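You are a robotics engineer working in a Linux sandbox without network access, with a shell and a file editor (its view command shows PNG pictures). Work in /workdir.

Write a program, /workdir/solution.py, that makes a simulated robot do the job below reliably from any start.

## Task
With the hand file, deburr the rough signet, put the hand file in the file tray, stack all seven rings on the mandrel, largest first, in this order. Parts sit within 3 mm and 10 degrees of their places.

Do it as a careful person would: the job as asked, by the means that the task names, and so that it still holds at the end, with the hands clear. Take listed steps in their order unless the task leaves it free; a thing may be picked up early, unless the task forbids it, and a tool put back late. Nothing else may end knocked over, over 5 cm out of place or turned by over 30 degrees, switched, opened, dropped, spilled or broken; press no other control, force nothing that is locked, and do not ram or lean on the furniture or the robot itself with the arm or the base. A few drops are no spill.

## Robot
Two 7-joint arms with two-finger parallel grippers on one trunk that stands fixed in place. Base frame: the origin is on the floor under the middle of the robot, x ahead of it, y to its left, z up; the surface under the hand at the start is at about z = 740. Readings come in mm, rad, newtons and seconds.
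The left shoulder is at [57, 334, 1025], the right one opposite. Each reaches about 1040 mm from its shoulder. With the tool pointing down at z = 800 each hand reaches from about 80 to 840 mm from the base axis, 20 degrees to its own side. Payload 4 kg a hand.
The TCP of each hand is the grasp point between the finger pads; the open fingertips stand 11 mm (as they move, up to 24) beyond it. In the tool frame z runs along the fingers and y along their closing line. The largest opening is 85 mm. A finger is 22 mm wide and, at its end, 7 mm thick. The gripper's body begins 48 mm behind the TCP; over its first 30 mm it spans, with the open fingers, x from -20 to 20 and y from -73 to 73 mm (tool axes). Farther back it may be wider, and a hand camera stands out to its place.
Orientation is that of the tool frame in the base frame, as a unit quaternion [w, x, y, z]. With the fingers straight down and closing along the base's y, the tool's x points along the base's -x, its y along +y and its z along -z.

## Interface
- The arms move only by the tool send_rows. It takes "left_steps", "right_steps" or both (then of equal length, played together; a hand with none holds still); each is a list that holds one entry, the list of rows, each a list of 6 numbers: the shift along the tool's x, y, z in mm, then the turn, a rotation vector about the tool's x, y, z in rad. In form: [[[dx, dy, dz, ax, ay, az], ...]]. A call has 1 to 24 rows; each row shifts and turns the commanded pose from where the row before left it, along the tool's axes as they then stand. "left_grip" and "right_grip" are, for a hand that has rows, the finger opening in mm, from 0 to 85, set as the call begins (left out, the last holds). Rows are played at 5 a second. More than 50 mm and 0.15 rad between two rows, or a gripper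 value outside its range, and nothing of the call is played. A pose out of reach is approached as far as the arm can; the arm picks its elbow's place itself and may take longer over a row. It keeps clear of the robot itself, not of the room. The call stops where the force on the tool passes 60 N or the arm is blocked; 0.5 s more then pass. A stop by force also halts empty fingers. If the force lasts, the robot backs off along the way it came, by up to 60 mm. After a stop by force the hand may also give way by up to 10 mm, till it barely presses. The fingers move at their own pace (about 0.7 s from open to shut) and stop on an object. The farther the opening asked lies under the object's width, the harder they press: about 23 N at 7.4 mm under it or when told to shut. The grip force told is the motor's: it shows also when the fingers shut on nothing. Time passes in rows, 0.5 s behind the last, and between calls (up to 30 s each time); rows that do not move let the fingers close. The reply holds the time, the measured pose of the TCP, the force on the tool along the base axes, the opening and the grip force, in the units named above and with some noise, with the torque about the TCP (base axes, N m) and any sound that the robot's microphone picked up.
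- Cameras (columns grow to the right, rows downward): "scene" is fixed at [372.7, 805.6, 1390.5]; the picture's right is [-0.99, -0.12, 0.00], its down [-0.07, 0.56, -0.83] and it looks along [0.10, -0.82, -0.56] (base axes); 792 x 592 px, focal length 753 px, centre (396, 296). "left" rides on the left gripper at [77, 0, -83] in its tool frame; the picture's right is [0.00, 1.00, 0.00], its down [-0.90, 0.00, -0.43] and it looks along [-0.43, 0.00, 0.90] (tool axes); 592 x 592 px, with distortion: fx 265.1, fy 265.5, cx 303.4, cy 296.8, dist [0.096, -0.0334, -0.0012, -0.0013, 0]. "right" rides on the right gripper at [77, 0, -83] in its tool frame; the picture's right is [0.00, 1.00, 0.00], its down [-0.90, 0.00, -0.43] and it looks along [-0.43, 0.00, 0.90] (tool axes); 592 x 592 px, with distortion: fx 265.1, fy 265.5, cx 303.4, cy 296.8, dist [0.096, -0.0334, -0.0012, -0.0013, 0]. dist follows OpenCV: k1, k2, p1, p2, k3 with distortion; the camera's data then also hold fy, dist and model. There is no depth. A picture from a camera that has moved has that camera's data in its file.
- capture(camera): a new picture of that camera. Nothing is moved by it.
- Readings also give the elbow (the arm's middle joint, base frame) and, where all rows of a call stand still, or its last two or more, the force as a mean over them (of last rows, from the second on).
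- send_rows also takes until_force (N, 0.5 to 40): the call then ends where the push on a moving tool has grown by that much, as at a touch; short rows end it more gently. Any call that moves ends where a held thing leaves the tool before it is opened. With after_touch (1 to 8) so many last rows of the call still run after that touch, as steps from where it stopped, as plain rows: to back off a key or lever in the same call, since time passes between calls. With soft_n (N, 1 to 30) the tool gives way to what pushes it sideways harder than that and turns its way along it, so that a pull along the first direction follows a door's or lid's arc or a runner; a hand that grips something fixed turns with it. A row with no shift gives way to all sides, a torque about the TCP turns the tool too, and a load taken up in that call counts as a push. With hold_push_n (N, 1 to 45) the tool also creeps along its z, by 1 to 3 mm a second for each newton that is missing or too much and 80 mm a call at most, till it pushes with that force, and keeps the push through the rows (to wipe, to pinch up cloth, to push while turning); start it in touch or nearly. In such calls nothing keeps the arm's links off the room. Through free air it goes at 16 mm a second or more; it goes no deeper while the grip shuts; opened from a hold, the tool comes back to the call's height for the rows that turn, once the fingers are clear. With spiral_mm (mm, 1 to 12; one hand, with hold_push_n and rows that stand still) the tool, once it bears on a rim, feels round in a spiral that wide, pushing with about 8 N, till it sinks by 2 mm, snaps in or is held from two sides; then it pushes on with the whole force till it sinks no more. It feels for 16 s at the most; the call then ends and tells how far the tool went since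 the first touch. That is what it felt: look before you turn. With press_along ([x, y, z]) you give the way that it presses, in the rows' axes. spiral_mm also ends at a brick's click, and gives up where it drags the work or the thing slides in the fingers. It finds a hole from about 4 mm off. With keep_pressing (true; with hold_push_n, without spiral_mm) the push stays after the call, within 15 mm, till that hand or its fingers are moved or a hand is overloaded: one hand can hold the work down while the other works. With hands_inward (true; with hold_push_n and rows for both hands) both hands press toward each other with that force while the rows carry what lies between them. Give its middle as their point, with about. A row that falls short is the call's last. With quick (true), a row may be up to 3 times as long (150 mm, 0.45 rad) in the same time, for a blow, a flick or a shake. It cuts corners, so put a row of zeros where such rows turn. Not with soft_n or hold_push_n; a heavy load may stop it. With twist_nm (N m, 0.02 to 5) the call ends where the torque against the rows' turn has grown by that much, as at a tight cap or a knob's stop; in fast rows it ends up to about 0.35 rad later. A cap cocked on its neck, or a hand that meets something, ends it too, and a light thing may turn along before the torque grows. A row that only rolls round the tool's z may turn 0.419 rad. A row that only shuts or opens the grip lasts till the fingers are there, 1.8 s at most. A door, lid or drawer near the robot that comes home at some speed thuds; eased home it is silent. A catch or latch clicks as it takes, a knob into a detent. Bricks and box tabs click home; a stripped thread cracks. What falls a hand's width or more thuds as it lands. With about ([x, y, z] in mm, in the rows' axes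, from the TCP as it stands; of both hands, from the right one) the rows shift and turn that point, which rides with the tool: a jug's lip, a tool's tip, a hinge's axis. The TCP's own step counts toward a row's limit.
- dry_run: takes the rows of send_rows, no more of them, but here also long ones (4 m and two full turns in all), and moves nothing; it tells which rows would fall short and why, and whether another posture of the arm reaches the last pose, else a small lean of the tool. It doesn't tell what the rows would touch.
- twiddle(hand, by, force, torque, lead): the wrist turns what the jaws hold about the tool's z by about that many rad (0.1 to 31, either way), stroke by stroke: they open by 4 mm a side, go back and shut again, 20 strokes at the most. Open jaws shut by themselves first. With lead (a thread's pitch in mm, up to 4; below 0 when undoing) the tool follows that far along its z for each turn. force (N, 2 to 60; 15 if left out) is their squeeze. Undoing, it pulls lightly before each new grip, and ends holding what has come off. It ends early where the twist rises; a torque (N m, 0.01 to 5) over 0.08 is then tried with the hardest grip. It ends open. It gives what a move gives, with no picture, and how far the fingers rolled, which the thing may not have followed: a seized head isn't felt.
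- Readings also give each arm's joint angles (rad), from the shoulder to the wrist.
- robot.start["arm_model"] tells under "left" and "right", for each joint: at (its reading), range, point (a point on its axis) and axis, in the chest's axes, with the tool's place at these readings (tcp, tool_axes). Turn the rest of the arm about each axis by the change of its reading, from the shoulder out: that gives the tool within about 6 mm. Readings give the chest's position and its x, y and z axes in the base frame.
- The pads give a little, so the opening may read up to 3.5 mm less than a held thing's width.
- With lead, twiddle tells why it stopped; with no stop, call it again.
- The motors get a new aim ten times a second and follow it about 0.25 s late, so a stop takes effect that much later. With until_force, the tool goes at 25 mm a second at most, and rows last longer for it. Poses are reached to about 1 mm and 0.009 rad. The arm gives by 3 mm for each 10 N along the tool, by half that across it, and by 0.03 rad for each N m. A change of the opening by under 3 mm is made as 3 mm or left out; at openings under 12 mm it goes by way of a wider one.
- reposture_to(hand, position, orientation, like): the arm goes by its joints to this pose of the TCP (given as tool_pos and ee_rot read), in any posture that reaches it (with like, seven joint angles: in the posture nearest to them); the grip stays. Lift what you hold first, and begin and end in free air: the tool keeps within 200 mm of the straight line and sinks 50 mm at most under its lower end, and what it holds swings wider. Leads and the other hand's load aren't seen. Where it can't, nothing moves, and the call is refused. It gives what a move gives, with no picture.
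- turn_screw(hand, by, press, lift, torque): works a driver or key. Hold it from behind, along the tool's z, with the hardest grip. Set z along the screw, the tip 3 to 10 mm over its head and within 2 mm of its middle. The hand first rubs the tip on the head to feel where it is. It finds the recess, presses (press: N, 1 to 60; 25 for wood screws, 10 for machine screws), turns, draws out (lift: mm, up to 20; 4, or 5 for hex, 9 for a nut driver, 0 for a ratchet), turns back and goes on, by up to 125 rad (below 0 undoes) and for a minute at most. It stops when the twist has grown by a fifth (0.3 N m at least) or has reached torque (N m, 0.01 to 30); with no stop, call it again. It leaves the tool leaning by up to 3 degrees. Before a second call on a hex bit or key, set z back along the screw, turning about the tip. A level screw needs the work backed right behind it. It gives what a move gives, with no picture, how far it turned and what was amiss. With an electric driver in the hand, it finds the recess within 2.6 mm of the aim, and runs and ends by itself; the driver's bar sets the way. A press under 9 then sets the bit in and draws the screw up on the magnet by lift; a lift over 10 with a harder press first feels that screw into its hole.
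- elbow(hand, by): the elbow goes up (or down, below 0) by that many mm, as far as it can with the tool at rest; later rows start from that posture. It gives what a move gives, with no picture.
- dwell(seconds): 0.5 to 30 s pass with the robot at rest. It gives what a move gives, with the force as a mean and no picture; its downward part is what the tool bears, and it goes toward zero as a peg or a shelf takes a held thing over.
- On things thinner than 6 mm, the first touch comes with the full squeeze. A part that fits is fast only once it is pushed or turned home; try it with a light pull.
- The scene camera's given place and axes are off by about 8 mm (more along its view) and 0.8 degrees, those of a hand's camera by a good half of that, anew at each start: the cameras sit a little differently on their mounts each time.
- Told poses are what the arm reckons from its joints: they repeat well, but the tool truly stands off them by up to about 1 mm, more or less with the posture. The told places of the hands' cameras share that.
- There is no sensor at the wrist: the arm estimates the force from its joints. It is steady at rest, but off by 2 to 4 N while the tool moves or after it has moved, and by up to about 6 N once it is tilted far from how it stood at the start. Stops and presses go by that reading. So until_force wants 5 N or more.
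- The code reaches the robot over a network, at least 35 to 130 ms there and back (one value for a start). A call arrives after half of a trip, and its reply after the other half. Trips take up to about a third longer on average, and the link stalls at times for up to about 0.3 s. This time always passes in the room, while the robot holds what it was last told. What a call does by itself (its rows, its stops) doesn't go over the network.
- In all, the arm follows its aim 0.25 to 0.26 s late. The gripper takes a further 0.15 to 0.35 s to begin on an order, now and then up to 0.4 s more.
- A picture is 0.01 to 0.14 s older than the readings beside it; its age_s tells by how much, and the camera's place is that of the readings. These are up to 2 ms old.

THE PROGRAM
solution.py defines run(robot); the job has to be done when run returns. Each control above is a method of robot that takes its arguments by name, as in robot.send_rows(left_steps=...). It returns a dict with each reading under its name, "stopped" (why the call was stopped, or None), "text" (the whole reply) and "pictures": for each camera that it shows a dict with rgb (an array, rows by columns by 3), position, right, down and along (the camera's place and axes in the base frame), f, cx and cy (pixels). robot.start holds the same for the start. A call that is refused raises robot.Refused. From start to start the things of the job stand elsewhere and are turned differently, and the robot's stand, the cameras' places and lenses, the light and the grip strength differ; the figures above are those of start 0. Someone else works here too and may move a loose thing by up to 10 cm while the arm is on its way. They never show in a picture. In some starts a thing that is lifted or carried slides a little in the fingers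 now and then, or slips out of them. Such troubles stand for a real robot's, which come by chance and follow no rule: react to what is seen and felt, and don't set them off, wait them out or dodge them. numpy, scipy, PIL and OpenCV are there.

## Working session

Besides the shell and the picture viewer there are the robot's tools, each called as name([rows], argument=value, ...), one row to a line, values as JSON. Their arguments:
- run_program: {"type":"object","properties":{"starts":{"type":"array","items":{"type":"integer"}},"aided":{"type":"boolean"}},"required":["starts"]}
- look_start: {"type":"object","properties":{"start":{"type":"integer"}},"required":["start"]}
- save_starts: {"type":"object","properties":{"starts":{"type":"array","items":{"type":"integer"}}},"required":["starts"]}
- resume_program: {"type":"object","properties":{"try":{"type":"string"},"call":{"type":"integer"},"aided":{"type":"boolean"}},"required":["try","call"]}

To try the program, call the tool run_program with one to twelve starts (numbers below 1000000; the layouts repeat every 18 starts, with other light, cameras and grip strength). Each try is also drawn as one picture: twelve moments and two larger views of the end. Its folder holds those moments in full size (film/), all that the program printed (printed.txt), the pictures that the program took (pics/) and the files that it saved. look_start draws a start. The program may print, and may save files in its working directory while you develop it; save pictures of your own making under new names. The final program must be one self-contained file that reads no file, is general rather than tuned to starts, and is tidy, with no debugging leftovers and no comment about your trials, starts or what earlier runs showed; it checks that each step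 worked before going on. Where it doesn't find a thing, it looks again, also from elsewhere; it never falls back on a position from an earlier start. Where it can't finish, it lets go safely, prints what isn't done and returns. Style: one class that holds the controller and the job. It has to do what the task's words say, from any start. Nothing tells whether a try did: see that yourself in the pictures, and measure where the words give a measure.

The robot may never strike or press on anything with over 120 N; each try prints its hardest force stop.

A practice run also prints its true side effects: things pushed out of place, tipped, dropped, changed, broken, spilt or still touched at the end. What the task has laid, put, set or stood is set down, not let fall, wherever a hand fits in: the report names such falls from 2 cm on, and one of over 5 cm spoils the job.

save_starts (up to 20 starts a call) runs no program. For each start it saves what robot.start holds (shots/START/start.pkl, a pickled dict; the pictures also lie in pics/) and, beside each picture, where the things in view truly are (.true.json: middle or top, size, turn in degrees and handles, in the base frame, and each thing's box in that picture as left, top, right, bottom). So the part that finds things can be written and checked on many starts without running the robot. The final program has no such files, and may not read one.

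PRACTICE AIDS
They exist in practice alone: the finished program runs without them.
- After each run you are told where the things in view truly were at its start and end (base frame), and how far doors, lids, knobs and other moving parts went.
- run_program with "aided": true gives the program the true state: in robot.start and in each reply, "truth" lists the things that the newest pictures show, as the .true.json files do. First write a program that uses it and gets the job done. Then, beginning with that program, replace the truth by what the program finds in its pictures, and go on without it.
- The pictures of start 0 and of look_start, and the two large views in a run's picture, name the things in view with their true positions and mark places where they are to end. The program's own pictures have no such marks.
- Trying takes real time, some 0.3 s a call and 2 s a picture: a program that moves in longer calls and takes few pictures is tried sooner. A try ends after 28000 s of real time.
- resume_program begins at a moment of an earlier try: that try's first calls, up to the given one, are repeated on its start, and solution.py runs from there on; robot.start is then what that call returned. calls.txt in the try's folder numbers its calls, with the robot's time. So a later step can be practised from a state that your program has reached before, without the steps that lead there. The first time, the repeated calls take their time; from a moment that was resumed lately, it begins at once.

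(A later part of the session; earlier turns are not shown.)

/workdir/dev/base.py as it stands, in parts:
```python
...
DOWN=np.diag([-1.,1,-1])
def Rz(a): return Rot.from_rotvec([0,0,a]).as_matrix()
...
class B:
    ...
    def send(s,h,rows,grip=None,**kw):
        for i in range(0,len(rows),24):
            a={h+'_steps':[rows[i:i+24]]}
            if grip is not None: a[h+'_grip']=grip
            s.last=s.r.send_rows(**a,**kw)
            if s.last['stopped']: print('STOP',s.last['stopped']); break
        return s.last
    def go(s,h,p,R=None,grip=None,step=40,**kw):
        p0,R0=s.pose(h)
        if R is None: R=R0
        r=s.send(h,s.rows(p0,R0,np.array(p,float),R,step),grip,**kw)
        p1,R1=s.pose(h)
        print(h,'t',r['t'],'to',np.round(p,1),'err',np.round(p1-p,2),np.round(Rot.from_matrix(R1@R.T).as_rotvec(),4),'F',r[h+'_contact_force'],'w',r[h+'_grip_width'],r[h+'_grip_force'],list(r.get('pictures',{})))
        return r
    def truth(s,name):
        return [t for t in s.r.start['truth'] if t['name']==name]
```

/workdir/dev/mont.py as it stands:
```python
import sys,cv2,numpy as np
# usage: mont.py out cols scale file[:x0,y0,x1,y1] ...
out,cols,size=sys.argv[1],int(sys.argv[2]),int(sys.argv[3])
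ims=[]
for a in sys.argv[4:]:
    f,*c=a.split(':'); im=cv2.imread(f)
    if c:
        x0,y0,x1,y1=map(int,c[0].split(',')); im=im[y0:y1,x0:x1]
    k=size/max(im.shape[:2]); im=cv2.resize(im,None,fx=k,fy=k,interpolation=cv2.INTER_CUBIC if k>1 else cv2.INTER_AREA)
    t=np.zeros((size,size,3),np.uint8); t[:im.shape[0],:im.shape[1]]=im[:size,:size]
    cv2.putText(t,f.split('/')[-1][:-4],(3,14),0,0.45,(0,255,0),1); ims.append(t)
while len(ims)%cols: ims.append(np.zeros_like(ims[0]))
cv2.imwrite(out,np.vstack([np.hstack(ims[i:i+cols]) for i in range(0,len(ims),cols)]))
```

run_program(starts=[1], aided=true)

```text
start 1: the program ran to its end; ended at 46 s after 33 calls; force stops 0; side effects: batch ring is still touched; hand file is still touched; picture: runs/005_start1/film.png
truly, at the start (base frame, mm): hand file middle [537.0, -212.0, 748.0], turned -63.0 degrees; rough signet middle [463.0, 95.0, 745.0], turned -141.0 degrees; file tray top [380.0, -60.0, 744.0], turned -90.0 degrees; filigree ring middle [651.0, -26.0, 745.0], turned -111.0 degrees; filigree ring middle [531.0, 103.0, 745.0], turned -110.0 degrees; filigree ring middle [602.0, 99.0, 745.0], turned 173.0 degrees; plain band middle [487.0, 141.0, 745.0], turned -92.0 degrees; filigree ring middle [560.0, 21.0, 745.0], turned -94.0 degrees; filigree ring middle [648.0, -150.0, 745.0], turned 43.0 degrees; brooch case middle [470.0, 265.0, 754.0], turned -84.0 degrees; file tray middle [380.0, -60.0, 747.0], turned -90.0 degrees; tin middle [570.0, 265.0, 752.0], turned -90.0 degrees; teal box lid flap middle [510.0, 339.0, 741.0], turned to 0.0 degrees (shut 90.0, open 0.0); casket lid middle [525.0, -425.0, 756.0], turned -2.0 degrees
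truly, at the end (base frame, mm): hand file middle [482.0, 0.0, 961.0], turned 0.0 degrees; rough signet middle [520.0, 8.0, 950.0], turned -89.0 degrees; file tray top [380.0, -60.0, 744.0], turned -90.0 degrees; filigree ring middle [651.0, -26.0, 745.0], turned -111.0 degrees; filigree ring middle [531.0, 103.0, 745.0], turned -110.0 degrees; filigree ring middle [602.0, 99.0, 745.0], turned 173.0 degrees; plain band middle [487.0, 141.0, 745.0], turned -92.0 degrees; filigree ring middle [560.0, 21.0, 745.0], turned -94.0 degrees; filigree ring middle [648.0, -150.0, 745.0], turned 43.0 degrees; file tray middle [380.0, -60.0, 747.0], turned -90.0 degrees; leaflet middle [796.0, 76.0, 873.0], turned -94.0 degrees; brooch case middle [470.0, 265.0, 754.0], turned -84.0 degrees; tin middle [570.0, 265.0, 752.0], turned -90.0 degrees; teal box lid flap middle [510.0, 339.0, 741.0], turned to 0.0 degrees (shut 90.0, open 0.0)
truly, parts that move: teal box lid flap turns from 90 (shut) to 0 (open) degrees: 0 at the start, 0 to 0 on the way, 0 at the end; teal box lid turns from 90 (shut) to 0 (open) degrees: 0 at the start, 0 to 0 on the way, 0 at the end; teal box right lid wing turns from 90 (shut) to 0 (open) degrees: 0 at the start, 0 to 0 on the way, 0 at the end
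 0.0 []
right t 15.5 to [ 524.7 -187.9  966.4] err [-0.14  1.04  0.4 ] [-0.0052 -0.0085 -0.0032] F [-0.9, 0.1, -1.0] w 38.3 0.1 []
right t 17.1 to [ 524.7 -187.9  786.4] err [-0.64 -0.56 -0.3 ] [ 0.0045 -0.0004 -0.0015] F [0.2, 1.3, -0.4] w 38.3 0.1 []
right t 18.0 to [ 524.7 -187.9  766.4] err [0.66 0.44 0.  ] [ 0.0045 -0.0004 -0.0015] F [0.9, 0.2, 0.5] w 38.3 0.1 []
right t 21.7 to [ 524.7 -187.9  966.4] err [-0.34  0.74 -0.4 ] [ 0.001   0.0017 -0.006 ] F [-0.4, -0.1, -2.0] w 17.3 40.9 []
left t 24.3 to [520.   26.4 957.1] err [-0.4  -0.32 -0.84] [-0.0022  0.002   0.0038] F [-0.7, -0.8, -0.7] w 23.2 40.8 []
right t 26.9 to [ 455.   -45.9 1025.5] err [-1.5  -0.31 -0.23] [-0.0078 -0.0037  0.0051] F [1.6, 0.3, -0.7] w 17.3 40.8 []
right t 28.6 to [455.  -16.1 982.9] err [ 0.7  -0.44  0.86] [ 0.0029 -0.0012  0.0038] F [0.6, 0.6, -1.3] w 17.3 41.2 []
free t 29.8 R [455.6, -16.4, 983.6] [0.7, 0.6, -1.5] [0.1, 0.22, 0.3] L [-0.1, -1.3, -0.6] [-0.22, -0.24, 0.05] 23.2 17.3 None
0 t 31.2 R [455.2, -15.5, 983.2] [0.2, 0.1, -1.1] [0.19, 0.03, 0.19] L [0.0, -1.3, -0.6] [-0.22, -0.25, 0.03] 23.2 17.3 None
1 t 32.5 R [455.1, -15.7, 982.1] [0.0, 0.2, -1.1] [0.15, 0.02, 0.18] L [0.1, -1.2, -0.6] [-0.21, -0.22, 0.03] 23.2 17.3 None
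2 t 33.9 R [455.6, -14.2, 981.1] [0.3, 0.1, -1.9] [0.15, 0.0, 0.26] L [-0.2, -1.2, -0.7] [-0.25, -0.25, 0.04] 23.2 17.3 None
3 t 35.2 R [455.6, -14.2, 981.0] [0.4, 0.0, -2.0] [0.15, 0.03, 0.25] L [-0.1, -1.2, -0.8] [-0.23, -0.24, 0.05] 23.2 17.3 None
4 t 36.6 R [455.3, -13.3, 980.3] [0.0, -0.4, -2.4] [0.01, 0.03, 0.33] L [-0.2, -1.1, -0.9] [-0.25, -0.25, 0.05] 23.2 17.3 None
5 t 38.0 R [455.3, -13.3, 978.8] [-0.4, -0.2, -2.8] [0.05, 0.01, 0.37] L [-0.2, -1.2, -0.8] [-0.24, -0.24, 0.05] 23.2 17.3 None
6 t 39.3 R [455.8, -11.9, 977.7] [0.2, 0.1, -2.3] [0.07, 0.11, 0.36] L [-0.2, -1.3, -0.8] [-0.24, -0.25, 0.07] 23.2 17.3 None
7 t 40.7 R [455.9, -11.9, 977.8] [0.2, 0.0, -2.5] [0.1, 0.16, 0.37] L [-0.2, -1.3, -0.8] [-0.24, -0.25, 0.07] 23.2 17.3 None
8 t 42.0 R [455.5, -10.9, 976.8] [0.6, -0.1, -2.8] [0.09, 0.18, 0.37] L [-0.2, -1.2, -0.8] [-0.23, -0.27, 0.04] 23.2 17.3 None
9 t 43.4 R [455.5, -11.0, 975.7] [0.7, 0.2, -2.5] [0.12, 0.14, 0.33] L [-0.2, -1.1, -0.9] [-0.27, -0.25, 0.05] 23.2 17.3 None
10 t 44.7 R [455.5, -10.4, 975.4] [0.8, -0.7, -1.7] [0.11, 0.11, 0.31] L [-0.4, -0.4, -1.9] [-0.21, -0.3, 0.12] 23.2 17.3 None
11 t 46.1 R [455.3, -10.0, 974.9] [0.7, -1.7, -1.4] [0.23, 0.03, 0.3] L [-0.9, 0.3, -2.2] [-0.14, -0.32, 0.15] 23.2 17.3 None
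```

```bash
cd /workdir; P=runs/005_start1/pics; cat runs/005_start1/calls.txt | tail -3; head -8 runs/005_start1/printed.txt; python3 dev/mont.py /tmp/a.png 3 592 $(ls $P/*.png | sed -n 4,10p)
```

```text
31 46.1 s send_rows
32 46.1 s capture
33 46.2 s capture
left t 1.8 to [467.3  98.5 915.5] err [ 0.83  0.04 -0.2 ] [0.0012 0.0026 0.0046] F [0.5, 0.6, -1.3] w 38.1 0.1 []
left t 3.1 to [467.3  98.5 785.5] err [-0.17 -0.06  0.3 ] [ 0.0007 -0.0019  0.0001] F [0.7, 0.1, -0.2] w 38.1 0.2 []
left t 4.5 to [467.3  98.5 765.5] err [-0.17 -0.06 -0.5 ] [ 0.0007 -0.0019  0.0001] F [0.9, 0.8, -1.7] w 38.1 0.0 []
left t 7.6 to [467.3  98.5 965.5] err [-0.37  1.44  0.6 ] [-0.0026  0.0012  0.0001] F [0.1, 0.7, -1.3] w 23.2 41.2 []
right t 11.4 to [ 524.7 -187.9  966.4] err [-0.04  0.24  0.3 ] [0.0018 0.0083 0.0017] F [0.7, 0.3, -2.5] w 38.3 0.0 []
right t 15.5 to [ 524.7 -187.9  966.4] err [-0.14  1.04  0.4 ] [-0.0052 -0.0085 -0.0032] F [-0.9, 0.1, -1.0] w 38.3 0.1 []
right t 17.1 to [ 524.7 -187.9  786.4] err [-0.64 -0.56 -0.3 ] [ 0.0045 -0.0004 -0.0015] F [0.2, 1.3, -0.4] w 38.3 0.1 []
right t 18.0 to [ 524.7 -187.9  766.4] err [0.66 0.44 0.  ] [ 0.0045 -0.0004 -0.0015] F [0.9, 0.2, 0.5] w 38.3 0.1 []
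```

View /tmp/a.png

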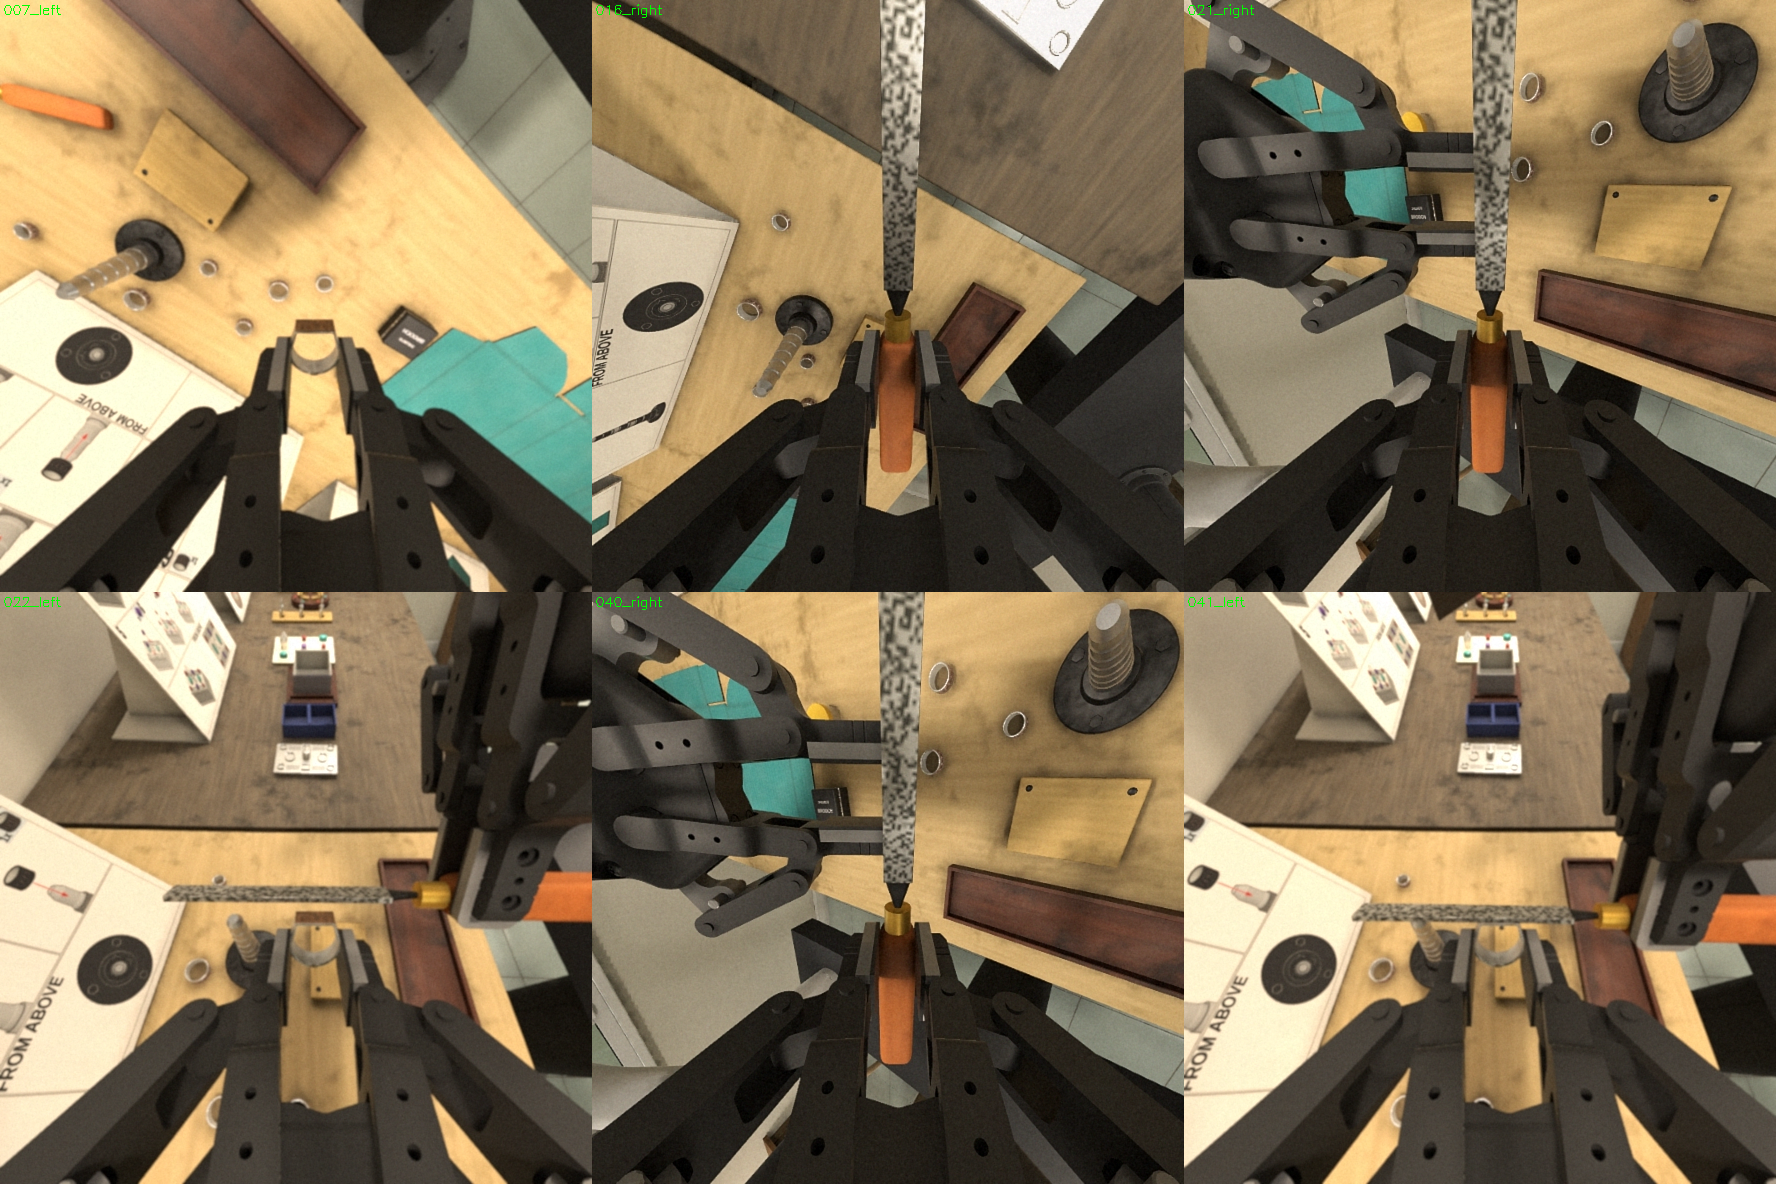

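```bash
cd /workdir; cat > dev/e5.py <<'EOF'
N=np.array([0,-np.sin(np.radians(35)),np.cos(np.radians(35))])
def show(b,tag,F0):
    r=b.last
    d=np.array(r['left_contact_force'])-F0
    print(tag,'t',r['t'],'R',r['right_tool_pos'],r['right_contact_force'],'L',np.round(d,1),'N',round(-d@N,2),r['left_grip_width'],r['right_grip_width'],r['stopped'],r.get('sound'))
    return -d@N
def run(robot):
    b=B(robot)
    Z=[[0]*6]
    F0=np.array([-0.2,-1.2,-0.8])
    def look():
        b.send('right',[[0,0,-12,0,0,0],[0,-18,0,0,0,0]]+Z*2); show(b,'off',F0)
        robot.capture(camera='right'); robot.capture(camera='left')
        b.send('right',[[0,18,0,0,0,0],[0,0,8,0,0,0],[0,0,4,0,0,0]]+Z*2)
    look()
    for target in [2,4,6]:
        for i in range(8):
            f=show(b,'press',F0)
            if f>target-0.4: break
            b.send('right',[[0,0,max(0.7,(target-f)*0.6),0,0,0]]+Z*3)
        for k in range(2):
            rows=([[7.5,0,0,0,0,0]]*2+[[-7.5,0,0,0,0,0]]*4+[[7.5,0,0,0,0,0]]*2)*3
            b.send('right',rows); show(b,'stroke',F0)
        look()
EOF
cat dev/base.py dev/e5.py > solution.py
```

```text
(no output)
```

resume_program(try="005_start1", call=31, aided=true)

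```text
start 1: the program ran to its end; ended at 112 s after 38 calls; force stops 0; side effects: batch ring is still touched; hand file is still touched; picture: runs/006_start1/film.png
truly, at the start (base frame, mm): hand file middle [537.0, -212.0, 748.0], turned -63.0 degrees; rough signet middle [463.0, 95.0, 745.0], turned -141.0 degrees; file tray top [380.0, -60.0, 744.0], turned -90.0 degrees; filigree ring middle [651.0, -26.0, 745.0], turned -111.0 degrees; filigree ring middle [531.0, 103.0, 745.0], turned -110.0 degrees; filigree ring middle [602.0, 99.0, 745.0], turned 173.0 degrees; plain band middle [487.0, 141.0, 745.0], turned -92.0 degrees; filigree ring middle [560.0, 21.0, 745.0], turned -94.0 degrees; filigree ring middle [648.0, -150.0, 745.0], turned 43.0 degrees; brooch case middle [470.0, 265.0, 754.0], turned -84.0 degrees; file tray middle [380.0, -60.0, 747.0], turned -90.0 degrees; tin middle [570.0, 265.0, 752.0], turned -90.0 degrees; teal box lid flap middle [510.0, 339.0, 741.0], turned to 0.0 degrees (shut 90.0, open 0.0); casket lid middle [525.0, -425.0, 756.0], turned -2.0 degrees
truly, at the end (base frame, mm): hand file middle [476.0, 7.0, 951.0], turned -19.0 degrees; rough signet middle [521.0, 8.0, 951.0], turned -89.0 degrees; file tray top [380.0, -60.0, 744.0], turned -90.0 degrees; filigree ring middle [651.0, -26.0, 745.0], turned -111.0 degrees; filigree ring middle [531.0, 103.0, 745.0], turned -110.0 degrees; filigree ring middle [602.0, 99.0, 745.0], turned 173.0 degrees; plain band middle [487.0, 141.0, 745.0], turned -92.0 degrees; filigree ring middle [560.0, 21.0, 745.0], turned -94.0 degrees; filigree ring middle [648.0, -150.0, 745.0], turned 43.0 degrees; file tray middle [380.0, -60.0, 747.0],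 turned -90.0 degrees; leaflet middle [796.0, 76.0, 873.0], turned -94.0 degrees; brooch case middle [470.0, 265.0, 754.0], turned -84.0 degrees; tin middle [570.0, 265.0, 752.0], turned -90.0 degrees; teal box lid flap middle [510.0, 339.0, 741.0], turned to 0.0 degrees (shut 90.0, open 0.0)
truly, parts that move: teal box lid flap turns from 90 (shut) to 0 (open) degrees: 0 at the start, 0 to 0 on the way, 0 at the end; teal box lid turns from 90 (shut) to 0 (open) degrees: 0 at the start, 0 to 0 on the way, 0 at the end; teal box right lid wing turns from 90 (shut) to 0 (open) degrees: 0 at the start, 0 to 0 on the way, 0 at the end
.2 17.3 None None
stroke t 54.5 R [455.0, -9.3, 973.5] [0.0, 0.0, -0.4] L [-0.9  0.9 -0.7] N 1.09 23.2 17.3 None None
stroke t 59.9 R [455.5, -9.7, 973.9] [0.3, 0.0, -2.0] L [-1.   0.6 -0.8] N 1.0 23.2 17.3 None None
off t 61.2 R [455.3, -1.4, 994.0] [2.0, 0.6, -3.1] L [-0.2  0.7 -0.3] N 0.65 23.2 17.3 None None
press t 63.0 R [455.3, -9.5, 974.2] [2.2, -0.9, -1.8] L [-0.1  0.7 -0.3] N 0.65 23.2 17.3 None None
press t 64.3 R [455.9, -8.3, 972.3] [2.2, -1.1, -1.7] L [-0.1  0.7 -0.4] N 0.73 23.2 17.3 None None
press t 65.7 R [455.5, -7.1, 970.8] [1.7, -1.5, -0.9] L [-0.1  0.6 -0.3] N 0.59 23.2 17.3 None None
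press t 67.0 R [455.8, -6.5, 970.2] [1.2, -3.0, 0.8] L [ 0.   2.8 -2.2] N 3.41 23.2 17.3 None None
press t 68.4 R [455.7, -6.1, 969.8] [1.6, -3.3, 0.7] L [-0.6  2.9 -2.3] N 3.55 23.2 17.3 None None
press t 69.8 R [455.6, -5.3, 968.4] [2.9, -2.8, 1.7] L [-1.   2.5 -2.6] N 3.56 23.2 17.3 None None
press t 71.1 R [455.5, -5.3, 968.3] [2.7, -2.6, 1.6] L [-0.9  2.3 -2.6] N 3.45 23.2 17.3 None None
press t 72.5 R [455.4, -4.8, 967.9] [2.8, -3.1, 1.4] L [-1.1  2.6 -2.3] N 3.38 23.2 17.3 None None
stroke t 79.3 R [455.4, -4.1, 966.0] [1.0, 0.0, -1.2] L [-0.4 -0.2  0.3] N -0.36 23.2 17.3 None None
stroke t 84.7 R [455.0, -3.8, 966.0] [0.3, -0.5, -1.4] L [-0.3  0.1 -0.1] N 0.14 23.2 17.3 None None
off t 86.0 R [455.1, 3.9, 986.3] [1.3, -1.2, -2.9] L [ 0.1  1.  -0.3] N 0.82 23.2 17.3 None None
press t 87.7 R [455.7, -4.2, 966.2] [1.0, -0.3, -2.5] L [ 0.   0.9 -0.4] N 0.84 23.2 17.3 None None
press t 89.0 R [455.5, -2.4, 963.4] [0.3, 0.8, -2.9] L [ 0.   0.9 -0.5] N 0.93 23.2 17.3 None None
press t 90.4 R [455.7, -0.9, 961.9] [-0.9, -0.8, -0.3] L [ 0.8  1.5 -2.4] N 2.83 23.2 17.3 None None
press t 91.8 R [455.4, 0.3, 960.4] [1.2, -0.6, 0.2] L [-1.1  2.1 -2.4] N 3.17 23.2 17.3 None None
press t 93.1 R [455.2, 1.7, 958.7] [-0.2, -1.2, -0.7] L [ 0.7  2.2 -1.8] N 2.74 23.2 17.3 None None
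press t 94.5 R [455.7, 2.5, 957.1] [-0.6, -1.8, -0.4] L [ 0.7  2.2 -2.3] N 3.15 23.2 17.3 None None
press t 95.8 R [455.7, 3.2, 955.7] [1.1, -2.1, -0.2] L [-0.5  2.2 -2.7] N 3.47 23.2 17.3 None None
press t 97.2 R [455.5, 4.0, 954.8] [1.1, -2.3, -0.5] L [-0.5  2.6 -2.7] N 3.7 23.2 17.3 None None
stroke t 103.9 R [455.5, 5.8, 952.8] [-0.5, 0.1, -0.6] L [-1.6 -0.9 -1. ] N 0.3 23.2 17.3 None None
stroke t 109.3 R [455.2, 5.4, 952.7] [1.3, 1.1, -3.1] L [-1.4 -1.  -1.8] N 0.9 23.2 17.3 None None
off t 110.6 R [455.5, 13.2, 973.3] [0.3, 0.9, -2.7] L [-1.3 -0.8 -1.8] N 1.02 23.2 17.3 None None
```

```bash
cd /workdir; P=runs/006_start1/pics; ls $P/*png | tr '\n' ' '; head -12 runs/006_start1/printed.txt; python3 dev/mont.py /tmp/a.png 4 400 $(for f in $(ls $P/*right.png | tail -4); do echo $f:200,120,400,320; done)  $(for f in $(ls $P/*left.png | tail -4); do echo $f:265,280,365,380; done)
```

```text
runs/006_start1/pics/042_right.png runs/006_start1/pics/043_left.png runs/006_start1/pics/050_right.png runs/006_start1/pics/051_left.png runs/006_start1/pics/068_right.png runs/006_start1/pics/069_left.png runs/006_start1/pics/086_right.png runs/006_start1/pics/087_left.png off t 47.5 R [455.6, -1.6, 994.4] [0.6, -1.5, -1.8] L [-1.1  0.1  0.4] N -0.27 23.2 17.3 None None
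press t 49.2 R [455.7, -10.2, 974.4] [-0.4, -1.1, -0.3] L [-1.2  1.2 -1.7] N 2.08 23.2 17.3 None None
stroke t 54.5 R [455.0, -9.3, 973.5] [0.0, 0.0, -0.4] L [-0.9  0.9 -0.7] N 1.09 23.2 17.3 None None
stroke t 59.9 R [455.5, -9.7, 973.9] [0.3, 0.0, -2.0] L [-1.   0.6 -0.8] N 1.0 23.2 17.3 None None
off t 61.2 R [455.3, -1.4, 994.0] [2.0, 0.6, -3.1] L [-0.2  0.7 -0.3] N 0.65 23.2 17.3 None None
press t 63.0 R [455.3, -9.5, 974.2] [2.2, -0.9, -1.8] L [-0.1  0.7 -0.3] N 0.65 23.2 17.3 None None
press t 64.3 R [455.9, -8.3, 972.3] [2.2, -1.1, -1.7] L [-0.1  0.7 -0.4] N 0.73 23.2 17.3 None None
press t 65.7 R [455.5, -7.1, 970.8] [1.7, -1.5, -0.9] L [-0.1  0.6 -0.3] N 0.59 23.2 17.3 None None
press t 67.0 R [455.8, -6.5, 970.2] [1.2, -3.0, 0.8] L [ 0.   2.8 -2.2] N 3.41 23.2 17.3 None None
press t 68.4 R [455.7, -6.1, 969.8] [1.6, -3.3, 0.7] L [-0.6  2.9 -2.3] N 3.55 23.2 17.3 None None
press t 69.8 R [455.6, -5.3, 968.4] [2.9, -2.8, 1.7] L [-1.   2.5 -2.6] N 3.56 23.2 17.3 None None
press t 71.1 R [455.5, -5.3, 968.3] [2.7, -2.6, 1.6] L [-0.9  2.3 -2.6] N 3.45 23.2 17.3 None None
```

View /tmp/a.png

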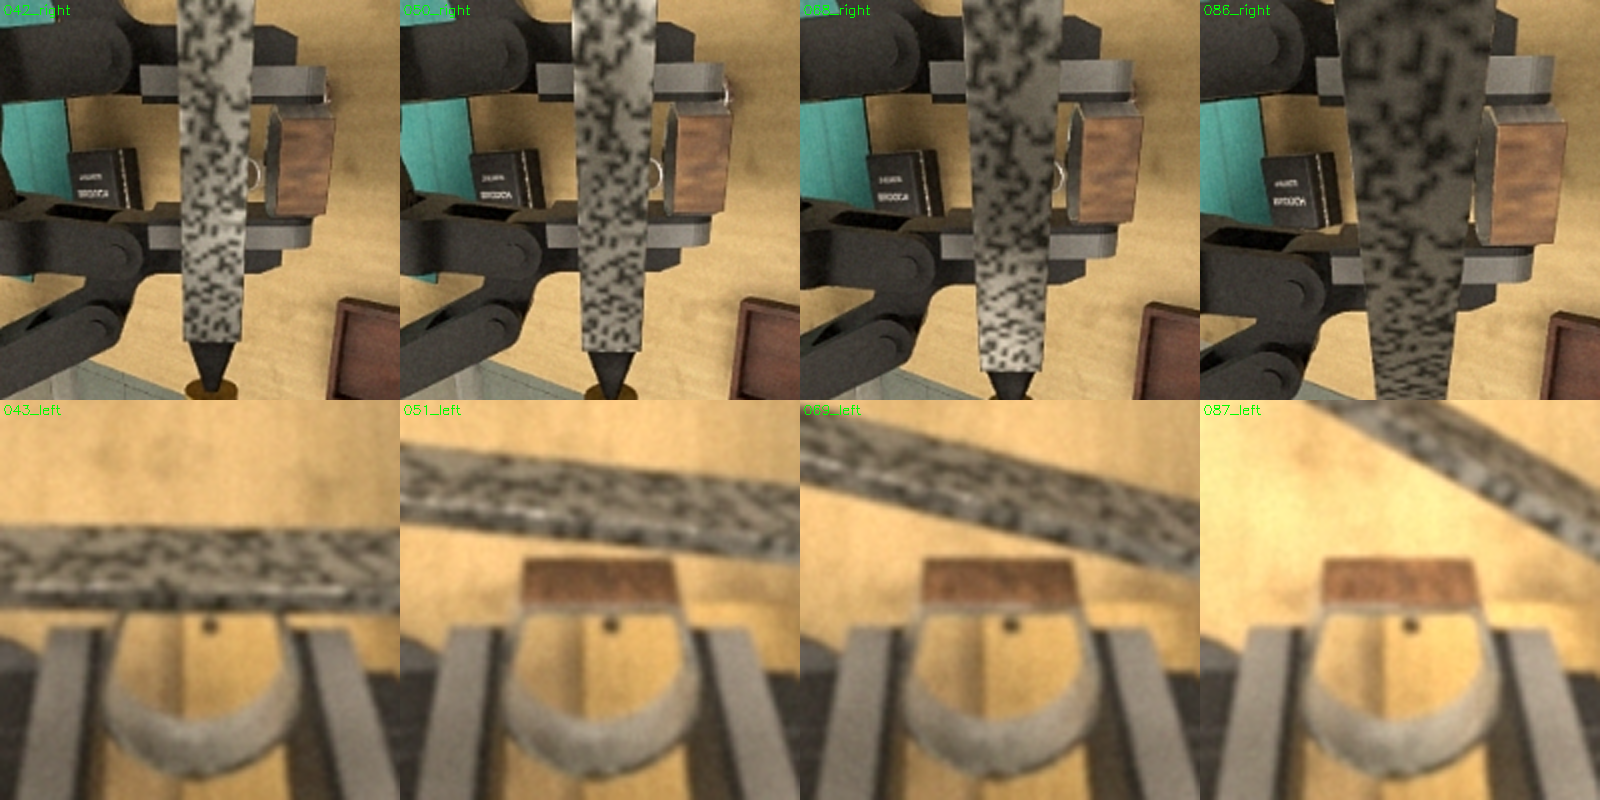

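```bash
cd /workdir; python3 -c "
import cv2,scipy,numpy;print(cv2.__version__,scipy.__version__,numpy.__version__)
import json,numpy as np
for s in range(0,18,3):
  for h in ['left','right']:
    j=json.load(open(f'shots/{s}/pics/000_{h}.json'));print(s,h,j['f'],j['fy'],j['cx'],j['cy'],j['dist'])
im=cv2.imread('runs/004_start1/pics/036_left.png')
im=cv2.imread('runs/003_start1/pics/026_left.png')
im=(255*(im/255.)**0.6).astype(np.uint8)
c=cv2.resize(im[330:592,0:592],None,fx=3,fy=3,interpolation=cv2.INTER_CUBIC)
for x in range(0,592,20): cv2.line(c,(x*3+1,0),(x*3+1,8),(0,0,255)); cv2.putText(c,str(x),(x*3-10,20),0,0.35,(255,0,0))
for y in range(340,592,20): cv2.line(c,(0,(y-330)*3+1),(8,(y-330)*3+1),(0,0,255)); cv2.putText(c,str(y),(10,(y-330)*3+4),0,0.35,(255,0,0))
cv2.imwrite('/tmp/a.png',c)
"; python3 dev/mont.py /tmp/b.png 6 296 $(for s in 0 1 2 3 4 5 6 7 8 9 10 11; do echo shots/$s/pics/000_left.png shots/$s/pics/000_right.png; done)
```

```text
4.12.0 1.16.1 2.3.5
0 left 265.1 265.5 303.4 296.8 [0.096, -0.0334, -0.0012, -0.0013, 0]
0 right 265.1 265.5 303.4 296.8 [0.096, -0.0334, -0.0012, -0.0013, 0]
3 left 265.1 265.5 303.4 296.8 [0.096, -0.0334, -0.0012, -0.0013, 0]
3 right 265.1 265.5 303.4 296.8 [0.096, -0.0334, -0.0012, -0.0013, 0]
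6 left 265.1 265.5 303.4 296.8 [0.096, -0.0334, -0.0012, -0.0013, 0]
6 right 265.1 265.5 303.4 296.8 [0.096, -0.0334, -0.0012, -0.0013, 0]
9 left 265.1 265.5 303.4 296.8 [0.096, -0.0334, -0.0012, -0.0013, 0]
9 right 265.1 265.5 303.4 296.8 [0.096, -0.0334, -0.0012, -0.0013, 0]
12 left 265.1 265.5 303.4 296.8 [0.096, -0.0334, -0.0012, -0.0013, 0]
12 right 265.1 265.5 303.4 296.8 [0.096, -0.0334, -0.0012, -0.0013, 0]
15 left 265.1 265.5 303.4 296.8 [0.096, -0.0334, -0.0012, -0.0013, 0]
15 right 265.1 265.5 303.4 296.8 [0.096, -0.0334, -0.0012, -0.0013, 0]
```

View /tmp/a.png

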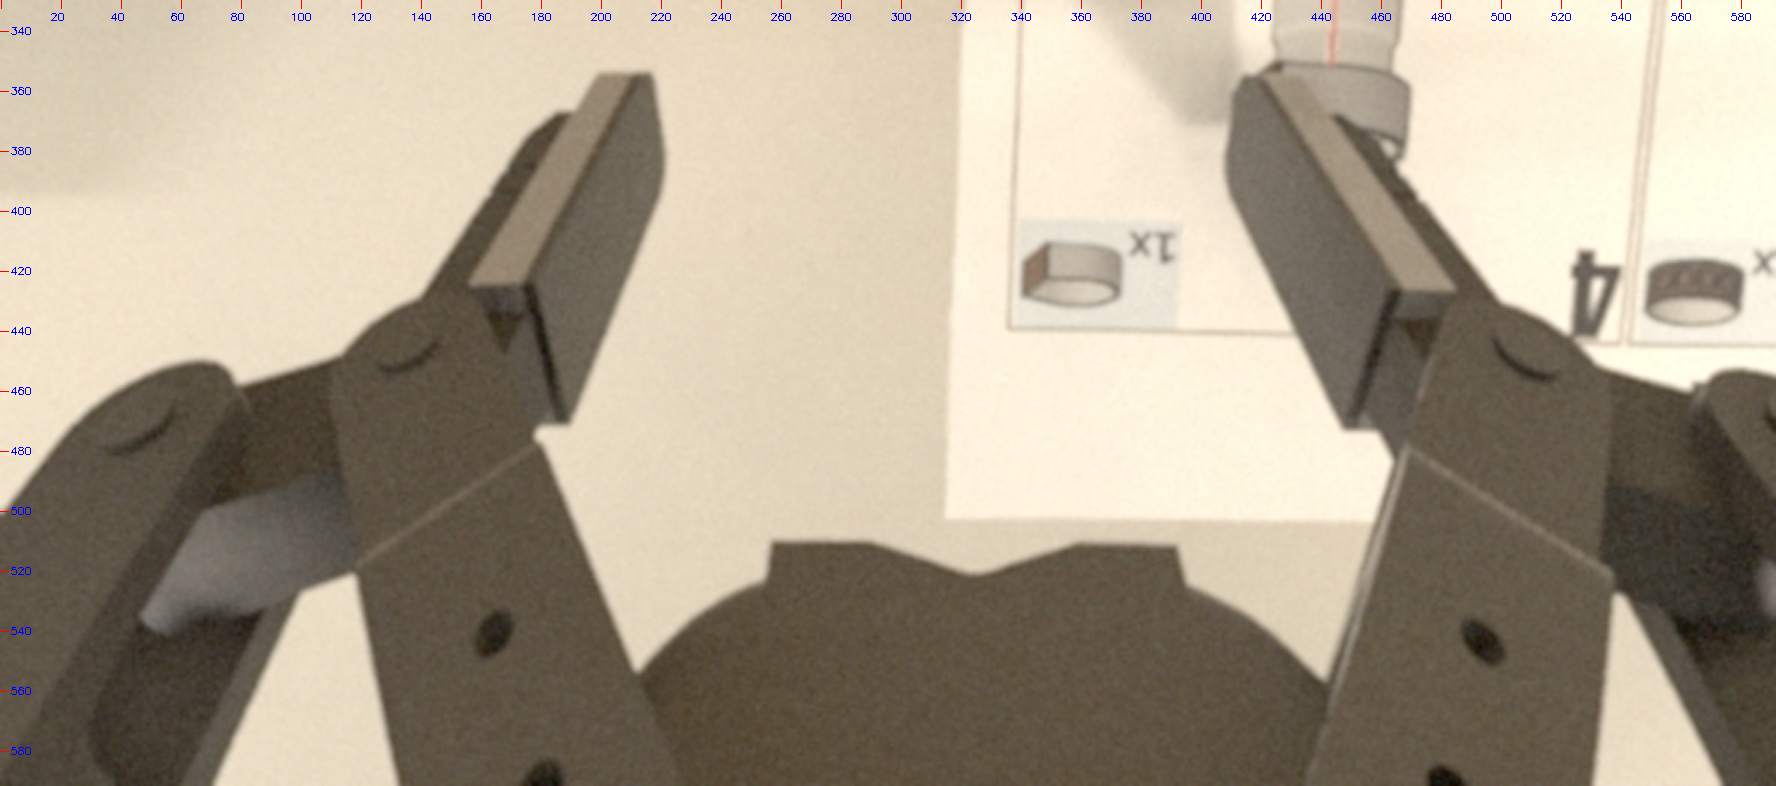

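View /tmp/b.png

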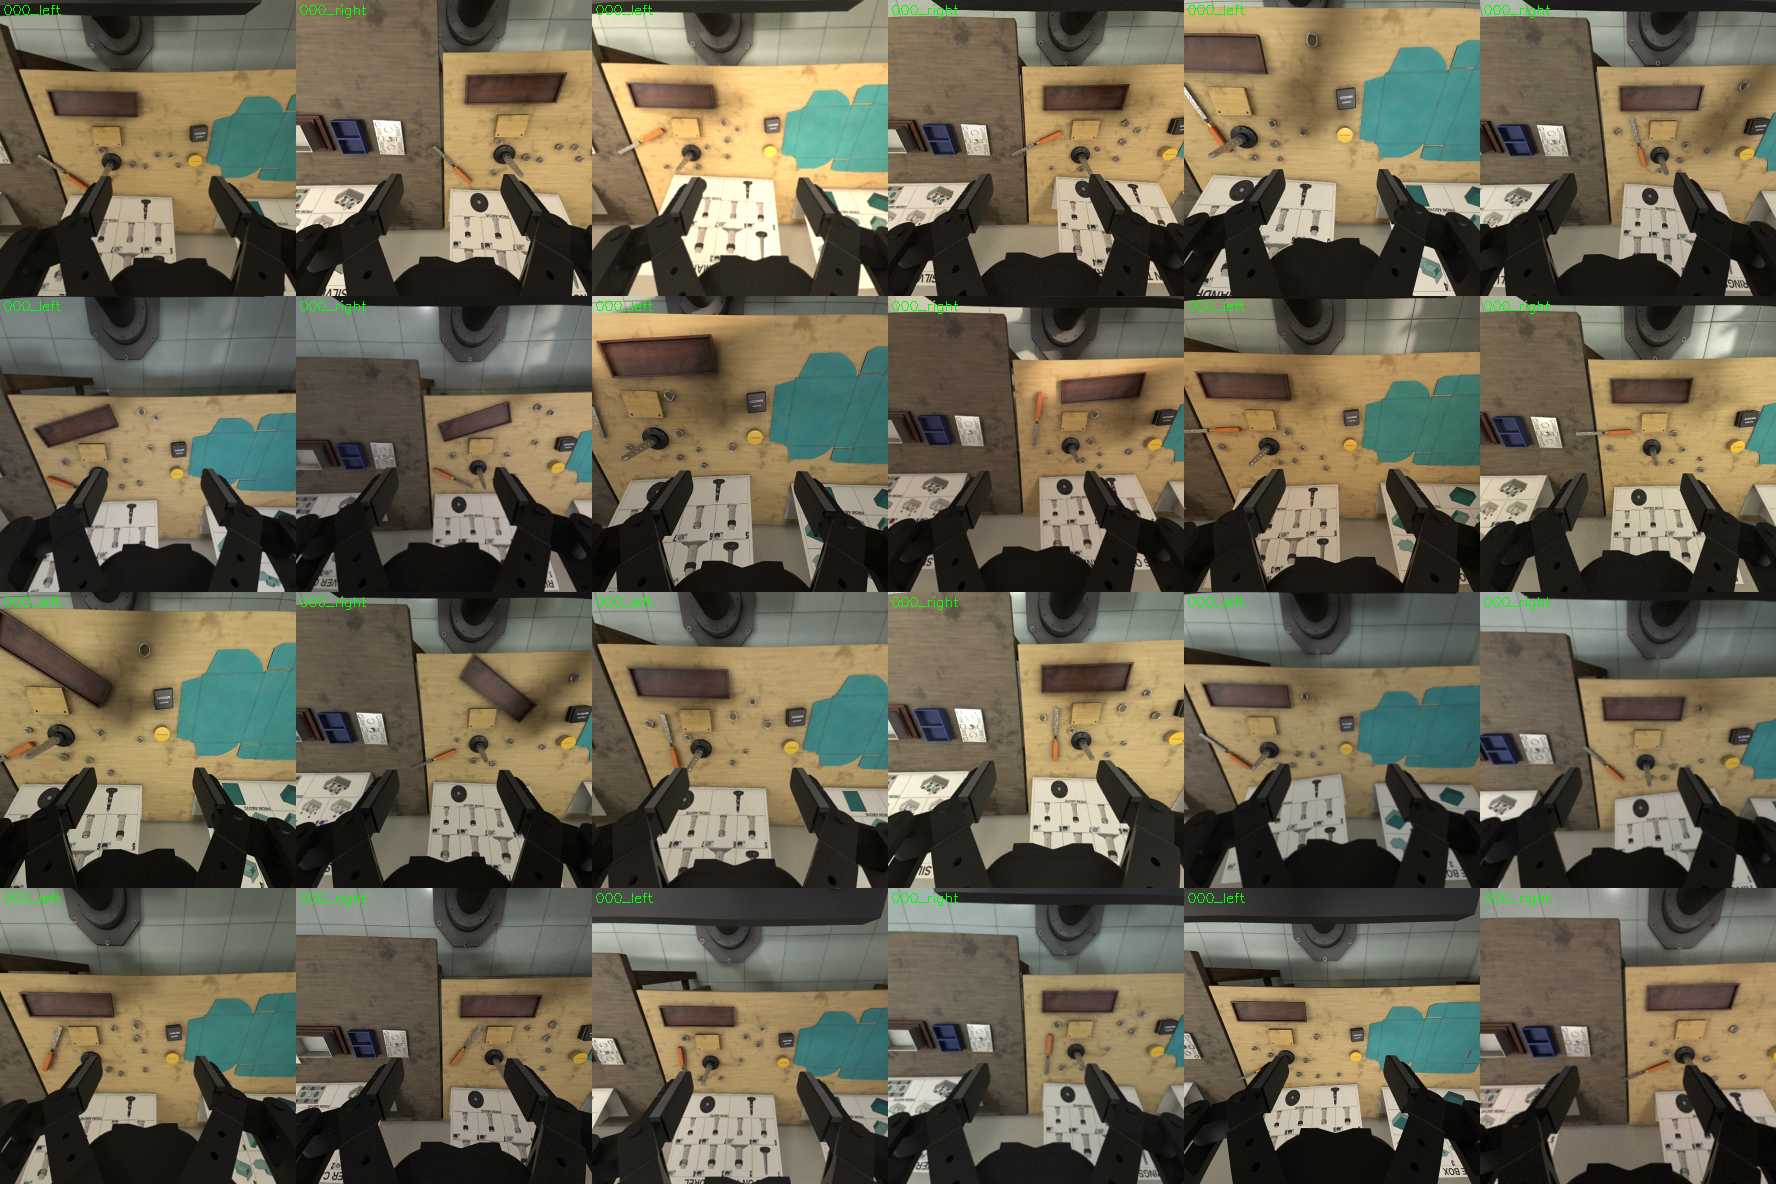

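```bash
cd /workdir; cat > dev/e6.py <<'EOF'
Z=[[0]*6]
def frame(x,z):
    x=np.array(x,float);z=np.array(z,float); return np.c_[x,np.cross(z,x),z]
def run(robot):
    b=B(robot)
    t=b.truth('hand file')[0]; f=np.array(t['centre']); ya=np.radians(t['yaw'])
    d=np.array([np.cos(ya),np.sin(ya),0]); R=Rz(ya+np.pi)@DOWN
    p=f-80*d; p[2]=766.4
    b.go('right',p+[0,0,200],Rz(-2)@DOWN,grip=38)
    b.go('right',p+[0,0,200],R); b.go('right',p+[0,0,20],R); b.go('right',p,R,step=10)
    b.send('right',Z,grip=0); b.go('right',p+[0,0,200],R)
    s=np.sqrt(.5); W=np.array([520,0,950.])  # file centre
    RR=frame([1,0,0],[0,s,-s]); RL=frame([1,0,0],[0,-s,-s])
    b.go('right',W+[-80,0,0]-RR@[0,0,18],RR)
    b.go('left',[480,200,1000],Rz(1.6)@DOWN,grip=45)
    b.go('left',W+[-27,0,0]-RL@[0,0,70],RL)
    b.go('left',W+[-27,0,0]-RL@[0,0,10],RL)
    robot.capture(camera='left')
    b.send('left',Z,grip=0); b.send('right',Z,grip=45)
    b.go('right',W+[-80,0,0]-RR@[0,0,90],RR)
    RL=frame([1,0,0],[0,-1,0])
    b.go('left',[480,250,1000],RL)
    robot.capture(camera='left')
    t=b.truth('rough signet')[0]; sg=np.array(t['centre']); ya=np.radians(t['yaw'])
    n=np.array([np.cos(ya),np.sin(ya),0])
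    R=Rz(ya+np.pi)@DOWN
    p=sg-5.5*n; p[2]=765.5
    b.go('left',[480,400,1000],RL)
    b.go('right',[450,-50,1000],Rz(-1.5)@DOWN,grip=38)
    b.go('right',p+[0,0,150],Rz(0)@DOWN); b.go('right',p+[0,0,150],R); b.go('right',p+[0,0,20],R); b.go('right',p,R,step=10)
    b.send('right',Z,grip=0); b.go('right',p+[0,0,200],R); robot.capture(camera='right')
    W=np.array([520,0,950.])
    RR=frame([0,0,1],[0,1,0])
    b.go('right',W-[0,100,0],Rz(-1.5)@DOWN)
    b.go('right',W-RR@[17.5,0,20],RR)
    b.go('left',W+[-60,10,40],RL)
    b.go('left',W+[-60,10,10],RL)
    robot.capture(camera='right'); robot.capture(camera='left')
EOF
cat dev/base.py dev/e6.py > solution.py
```

```text
(no output)
```

run_program(starts=[1], aided=true)

```text
start 1: the program ran to its end; ended at 60 s after 31 calls; force stops 0; side effects: hand file is still touched; picture: runs/007_start1/film.png
truly, at the start (base frame, mm): hand file middle [537.0, -212.0, 748.0], turned -63.0 degrees; rough signet middle [463.0, 95.0, 745.0], turned -141.0 degrees; file tray top [380.0, -60.0, 744.0], turned -90.0 degrees; filigree ring middle [651.0, -26.0, 745.0], turned -111.0 degrees; filigree ring middle [531.0, 103.0, 745.0], turned -110.0 degrees; filigree ring middle [602.0, 99.0, 745.0], turned 173.0 degrees; plain band middle [487.0, 141.0, 745.0], turned -92.0 degrees; filigree ring middle [560.0, 21.0, 745.0], turned -94.0 degrees; filigree ring middle [648.0, -150.0, 745.0], turned 43.0 degrees; brooch case middle [470.0, 265.0, 754.0], turned -84.0 degrees; file tray middle [380.0, -60.0, 747.0], turned -90.0 degrees; tin middle [570.0, 265.0, 752.0], turned -90.0 degrees; teal box lid flap middle [510.0, 339.0, 741.0], turned to 0.0 degrees (shut 90.0, open 0.0); casket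 lid middle [525.0, -425.0, 756.0], turned -2.0 degrees
truly, at the end (base frame, mm): hand file middle [485.0, 3.0, 959.0], turned 4.0 degrees; file tray top [380.0, -60.0, 744.0], turned -90.0 degrees; filigree ring middle [651.0, -26.0, 745.0], turned -111.0 degrees; filigree ring middle [531.0, 103.0, 745.0], turned -110.0 degrees; filigree ring middle [602.0, 99.0, 745.0], turned 173.0 degrees; filigree ring middle [648.0, -150.0, 745.0], turned 43.0 degrees; file tray middle [380.0, -60.0, 747.0], turned -90.0 degrees; leaflet middle [796.0, 76.0, 873.0], turned -94.0 degrees; brooch case middle [470.0, 265.0, 754.0], turned -84.0 degrees; tin middle [570.0, 265.0, 752.0], turned -90.0 degrees; teal box lid flap middle [510.0, 339.0, 741.0], turned to 0.0 degrees (shut 90.0, open 0.0); casket lid middle [525.0, -425.0, 756.0], turned -2.0 degrees
truly, parts that move: teal box lid flap turns from 90 (shut) to 0 (open) degrees: 0 at the start, 0 to 0 on the way, 0 at the end; teal box lid turns from 90 (shut) to 0 (open) degrees: 0 at the start, 0 to 0 on the way, 0 at the end; teal box right lid wing turns from 90 (shut) to 0 (open) degrees: 0 at the start, 0 to 0 on the way, 0 at the end; teal box left lid wing turns from 90 (shut) to 0 (open) degrees: 0 at the start, 0 to 0 on the way, 0 at the end; teal box back wall turns from 90 (shut) to 0 (open) degrees: -0 at the start, -0 to -0 on the way, -0 at the end
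18  0.22  0.7 ] [ 0.0064 -0.0086 -0.006 ] F [-0.2, 0.8, -1.2] w 38.1 0.0 []
right t 9.7 to [ 500.7 -140.7  786.4] err [-0.58 -0.58 -0.6 ] [0.0031 0.0051 0.0057] F [0.4, 0.2, 0.1] w 38.1 0.1 []
right t 10.7 to [ 500.7 -140.7  766.4] err [0.42 0.02 0.9 ] [-0.0089  0.0008 -0.006 ] F [0.5, 1.6, -0.9] w 38.1 0.1 []
right t 13.7 to [ 500.7 -140.7  966.4] err [1.62 0.12 0.8 ] [0.0014 0.0062 0.0012] F [0.9, 1.5, -0.4] w 17.3 40.5 []
right t 16.4 to [440.  -12.7 962.7] err [-0.7   0.33 -0.63] [-0.0014  0.0008 -0.0018] F [1.3, -0.6, -3.2] w 17.3 40.9 []
left t 19.8 to [ 480  200 1000] err [-0.3  0.  -0.4] [ 0.     -0.0028  0.0019] F [-0.1, 0.4, -0.6] w 45.1 0.0 []
left t 23.1 to [493.   49.5 999.5] err [ 0.5  0.6 -0.2] [0.0014 0.0026 0.0011] F [-2.2, -1.5, -1.3] w 45.1 0.1 []
left t 24.1 to [493.    7.1 957.1] err [ 0.1  -0.57 -0.17] [ 0.0014  0.0018 -0.0008] F [-0.2, -0.1, -1.2] w 45.1 0.0 []
right t 27.6 to [ 440.   -63.6 1013.6] err [-0.4  -0.36 -0.14] [ 0.0031 -0.0063 -0.0004] F [0.4, 1.0, -2.9] w 45.1 0.0 []
left t 30.3 to [ 480  250 1000] err [ 0.5 -0.5 -0.3] [-0.0057 -0.0042  0.0014] F [-1.9, -1.1, -2.1] w 16.5 41.1 []
left t 32.6 to [ 480  400 1000] err [ 0.   0.2 -0.3] [ 0.      0.0057 -0.0028] F [-2.9, -3.2, -2.0] w 16.5 40.8 []
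right t 36.0 to [ 450  -50 1000] err [0.4 0.7 0.1] [ 0.0001 -0.0028  0.0014] F [-0.7, 0.5, -0.5] w 38.1 0.0 []
right t 39.1 to [467.3  98.5 915.5] err [ 0.23  0.04 -1.3 ] [-0.002  0.    -0.002] F [0.5, 1.6, 1.1] w 38.1 0.0 []
right t 40.9 to [467.3  98.5 915.5] err [ 0.63 -0.56 -0.1 ] [0.0031 0.0032 0.0027] F [0.4, 0.3, -0.4] w 38.1 0.0 []
right t 42.2 to [467.3  98.5 785.5] err [-0.67  0.24  0.  ] [ 0.0013 -0.0038  0.0001] F [1.2, 0.1, 0.5] w 38.1 0.1 []
right t 43.4 to [467.3  98.5 765.5] err [ 0.33 -0.56  0.2 ] [-0.0001  0.0063  0.0001] F [1.9, -0.7, 0.6] w 38.1 0.0 []
right t 47.0 to [467.3  98.5 965.5] err [-0.87  0.74 -0.3 ] [0.0019 0.0007 0.0001] F [-0.8, -0.7, -0.7] w 23.2 40.3 []
right t 51.8 to [ 520. -100.  950.] err [-0.2 -0.5  0.8] [-0.0055 -0.0059 -0.0015] F [1.1, 1.0, -0.3] w 23.2 41.0 []
STOP stopped in row 13 (right hand): the held thing left the tool; the commanded pose is now the measured one
right t 55.1 to [520.  -20.  932.5] err [0.6 0.2 0. ] [0. 0. 0.] F [2.2, -1.1, -5.0] w 0.0 31.2 []
left t 58.4 to [460.  10. 990.] err [1.3 0.8 0.3] [ 0.      0.0042 -0.0014] F [-2.5, -3.4, -2.1] w 16.5 41.0 []
left t 59.9 to [460.  10. 960.] err [-1.  -0.1 -0.6] [ 0.0028 -0.0042  0.0071] F [-2.5, -4.0, -1.1] w 16.5 40.8 []
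```

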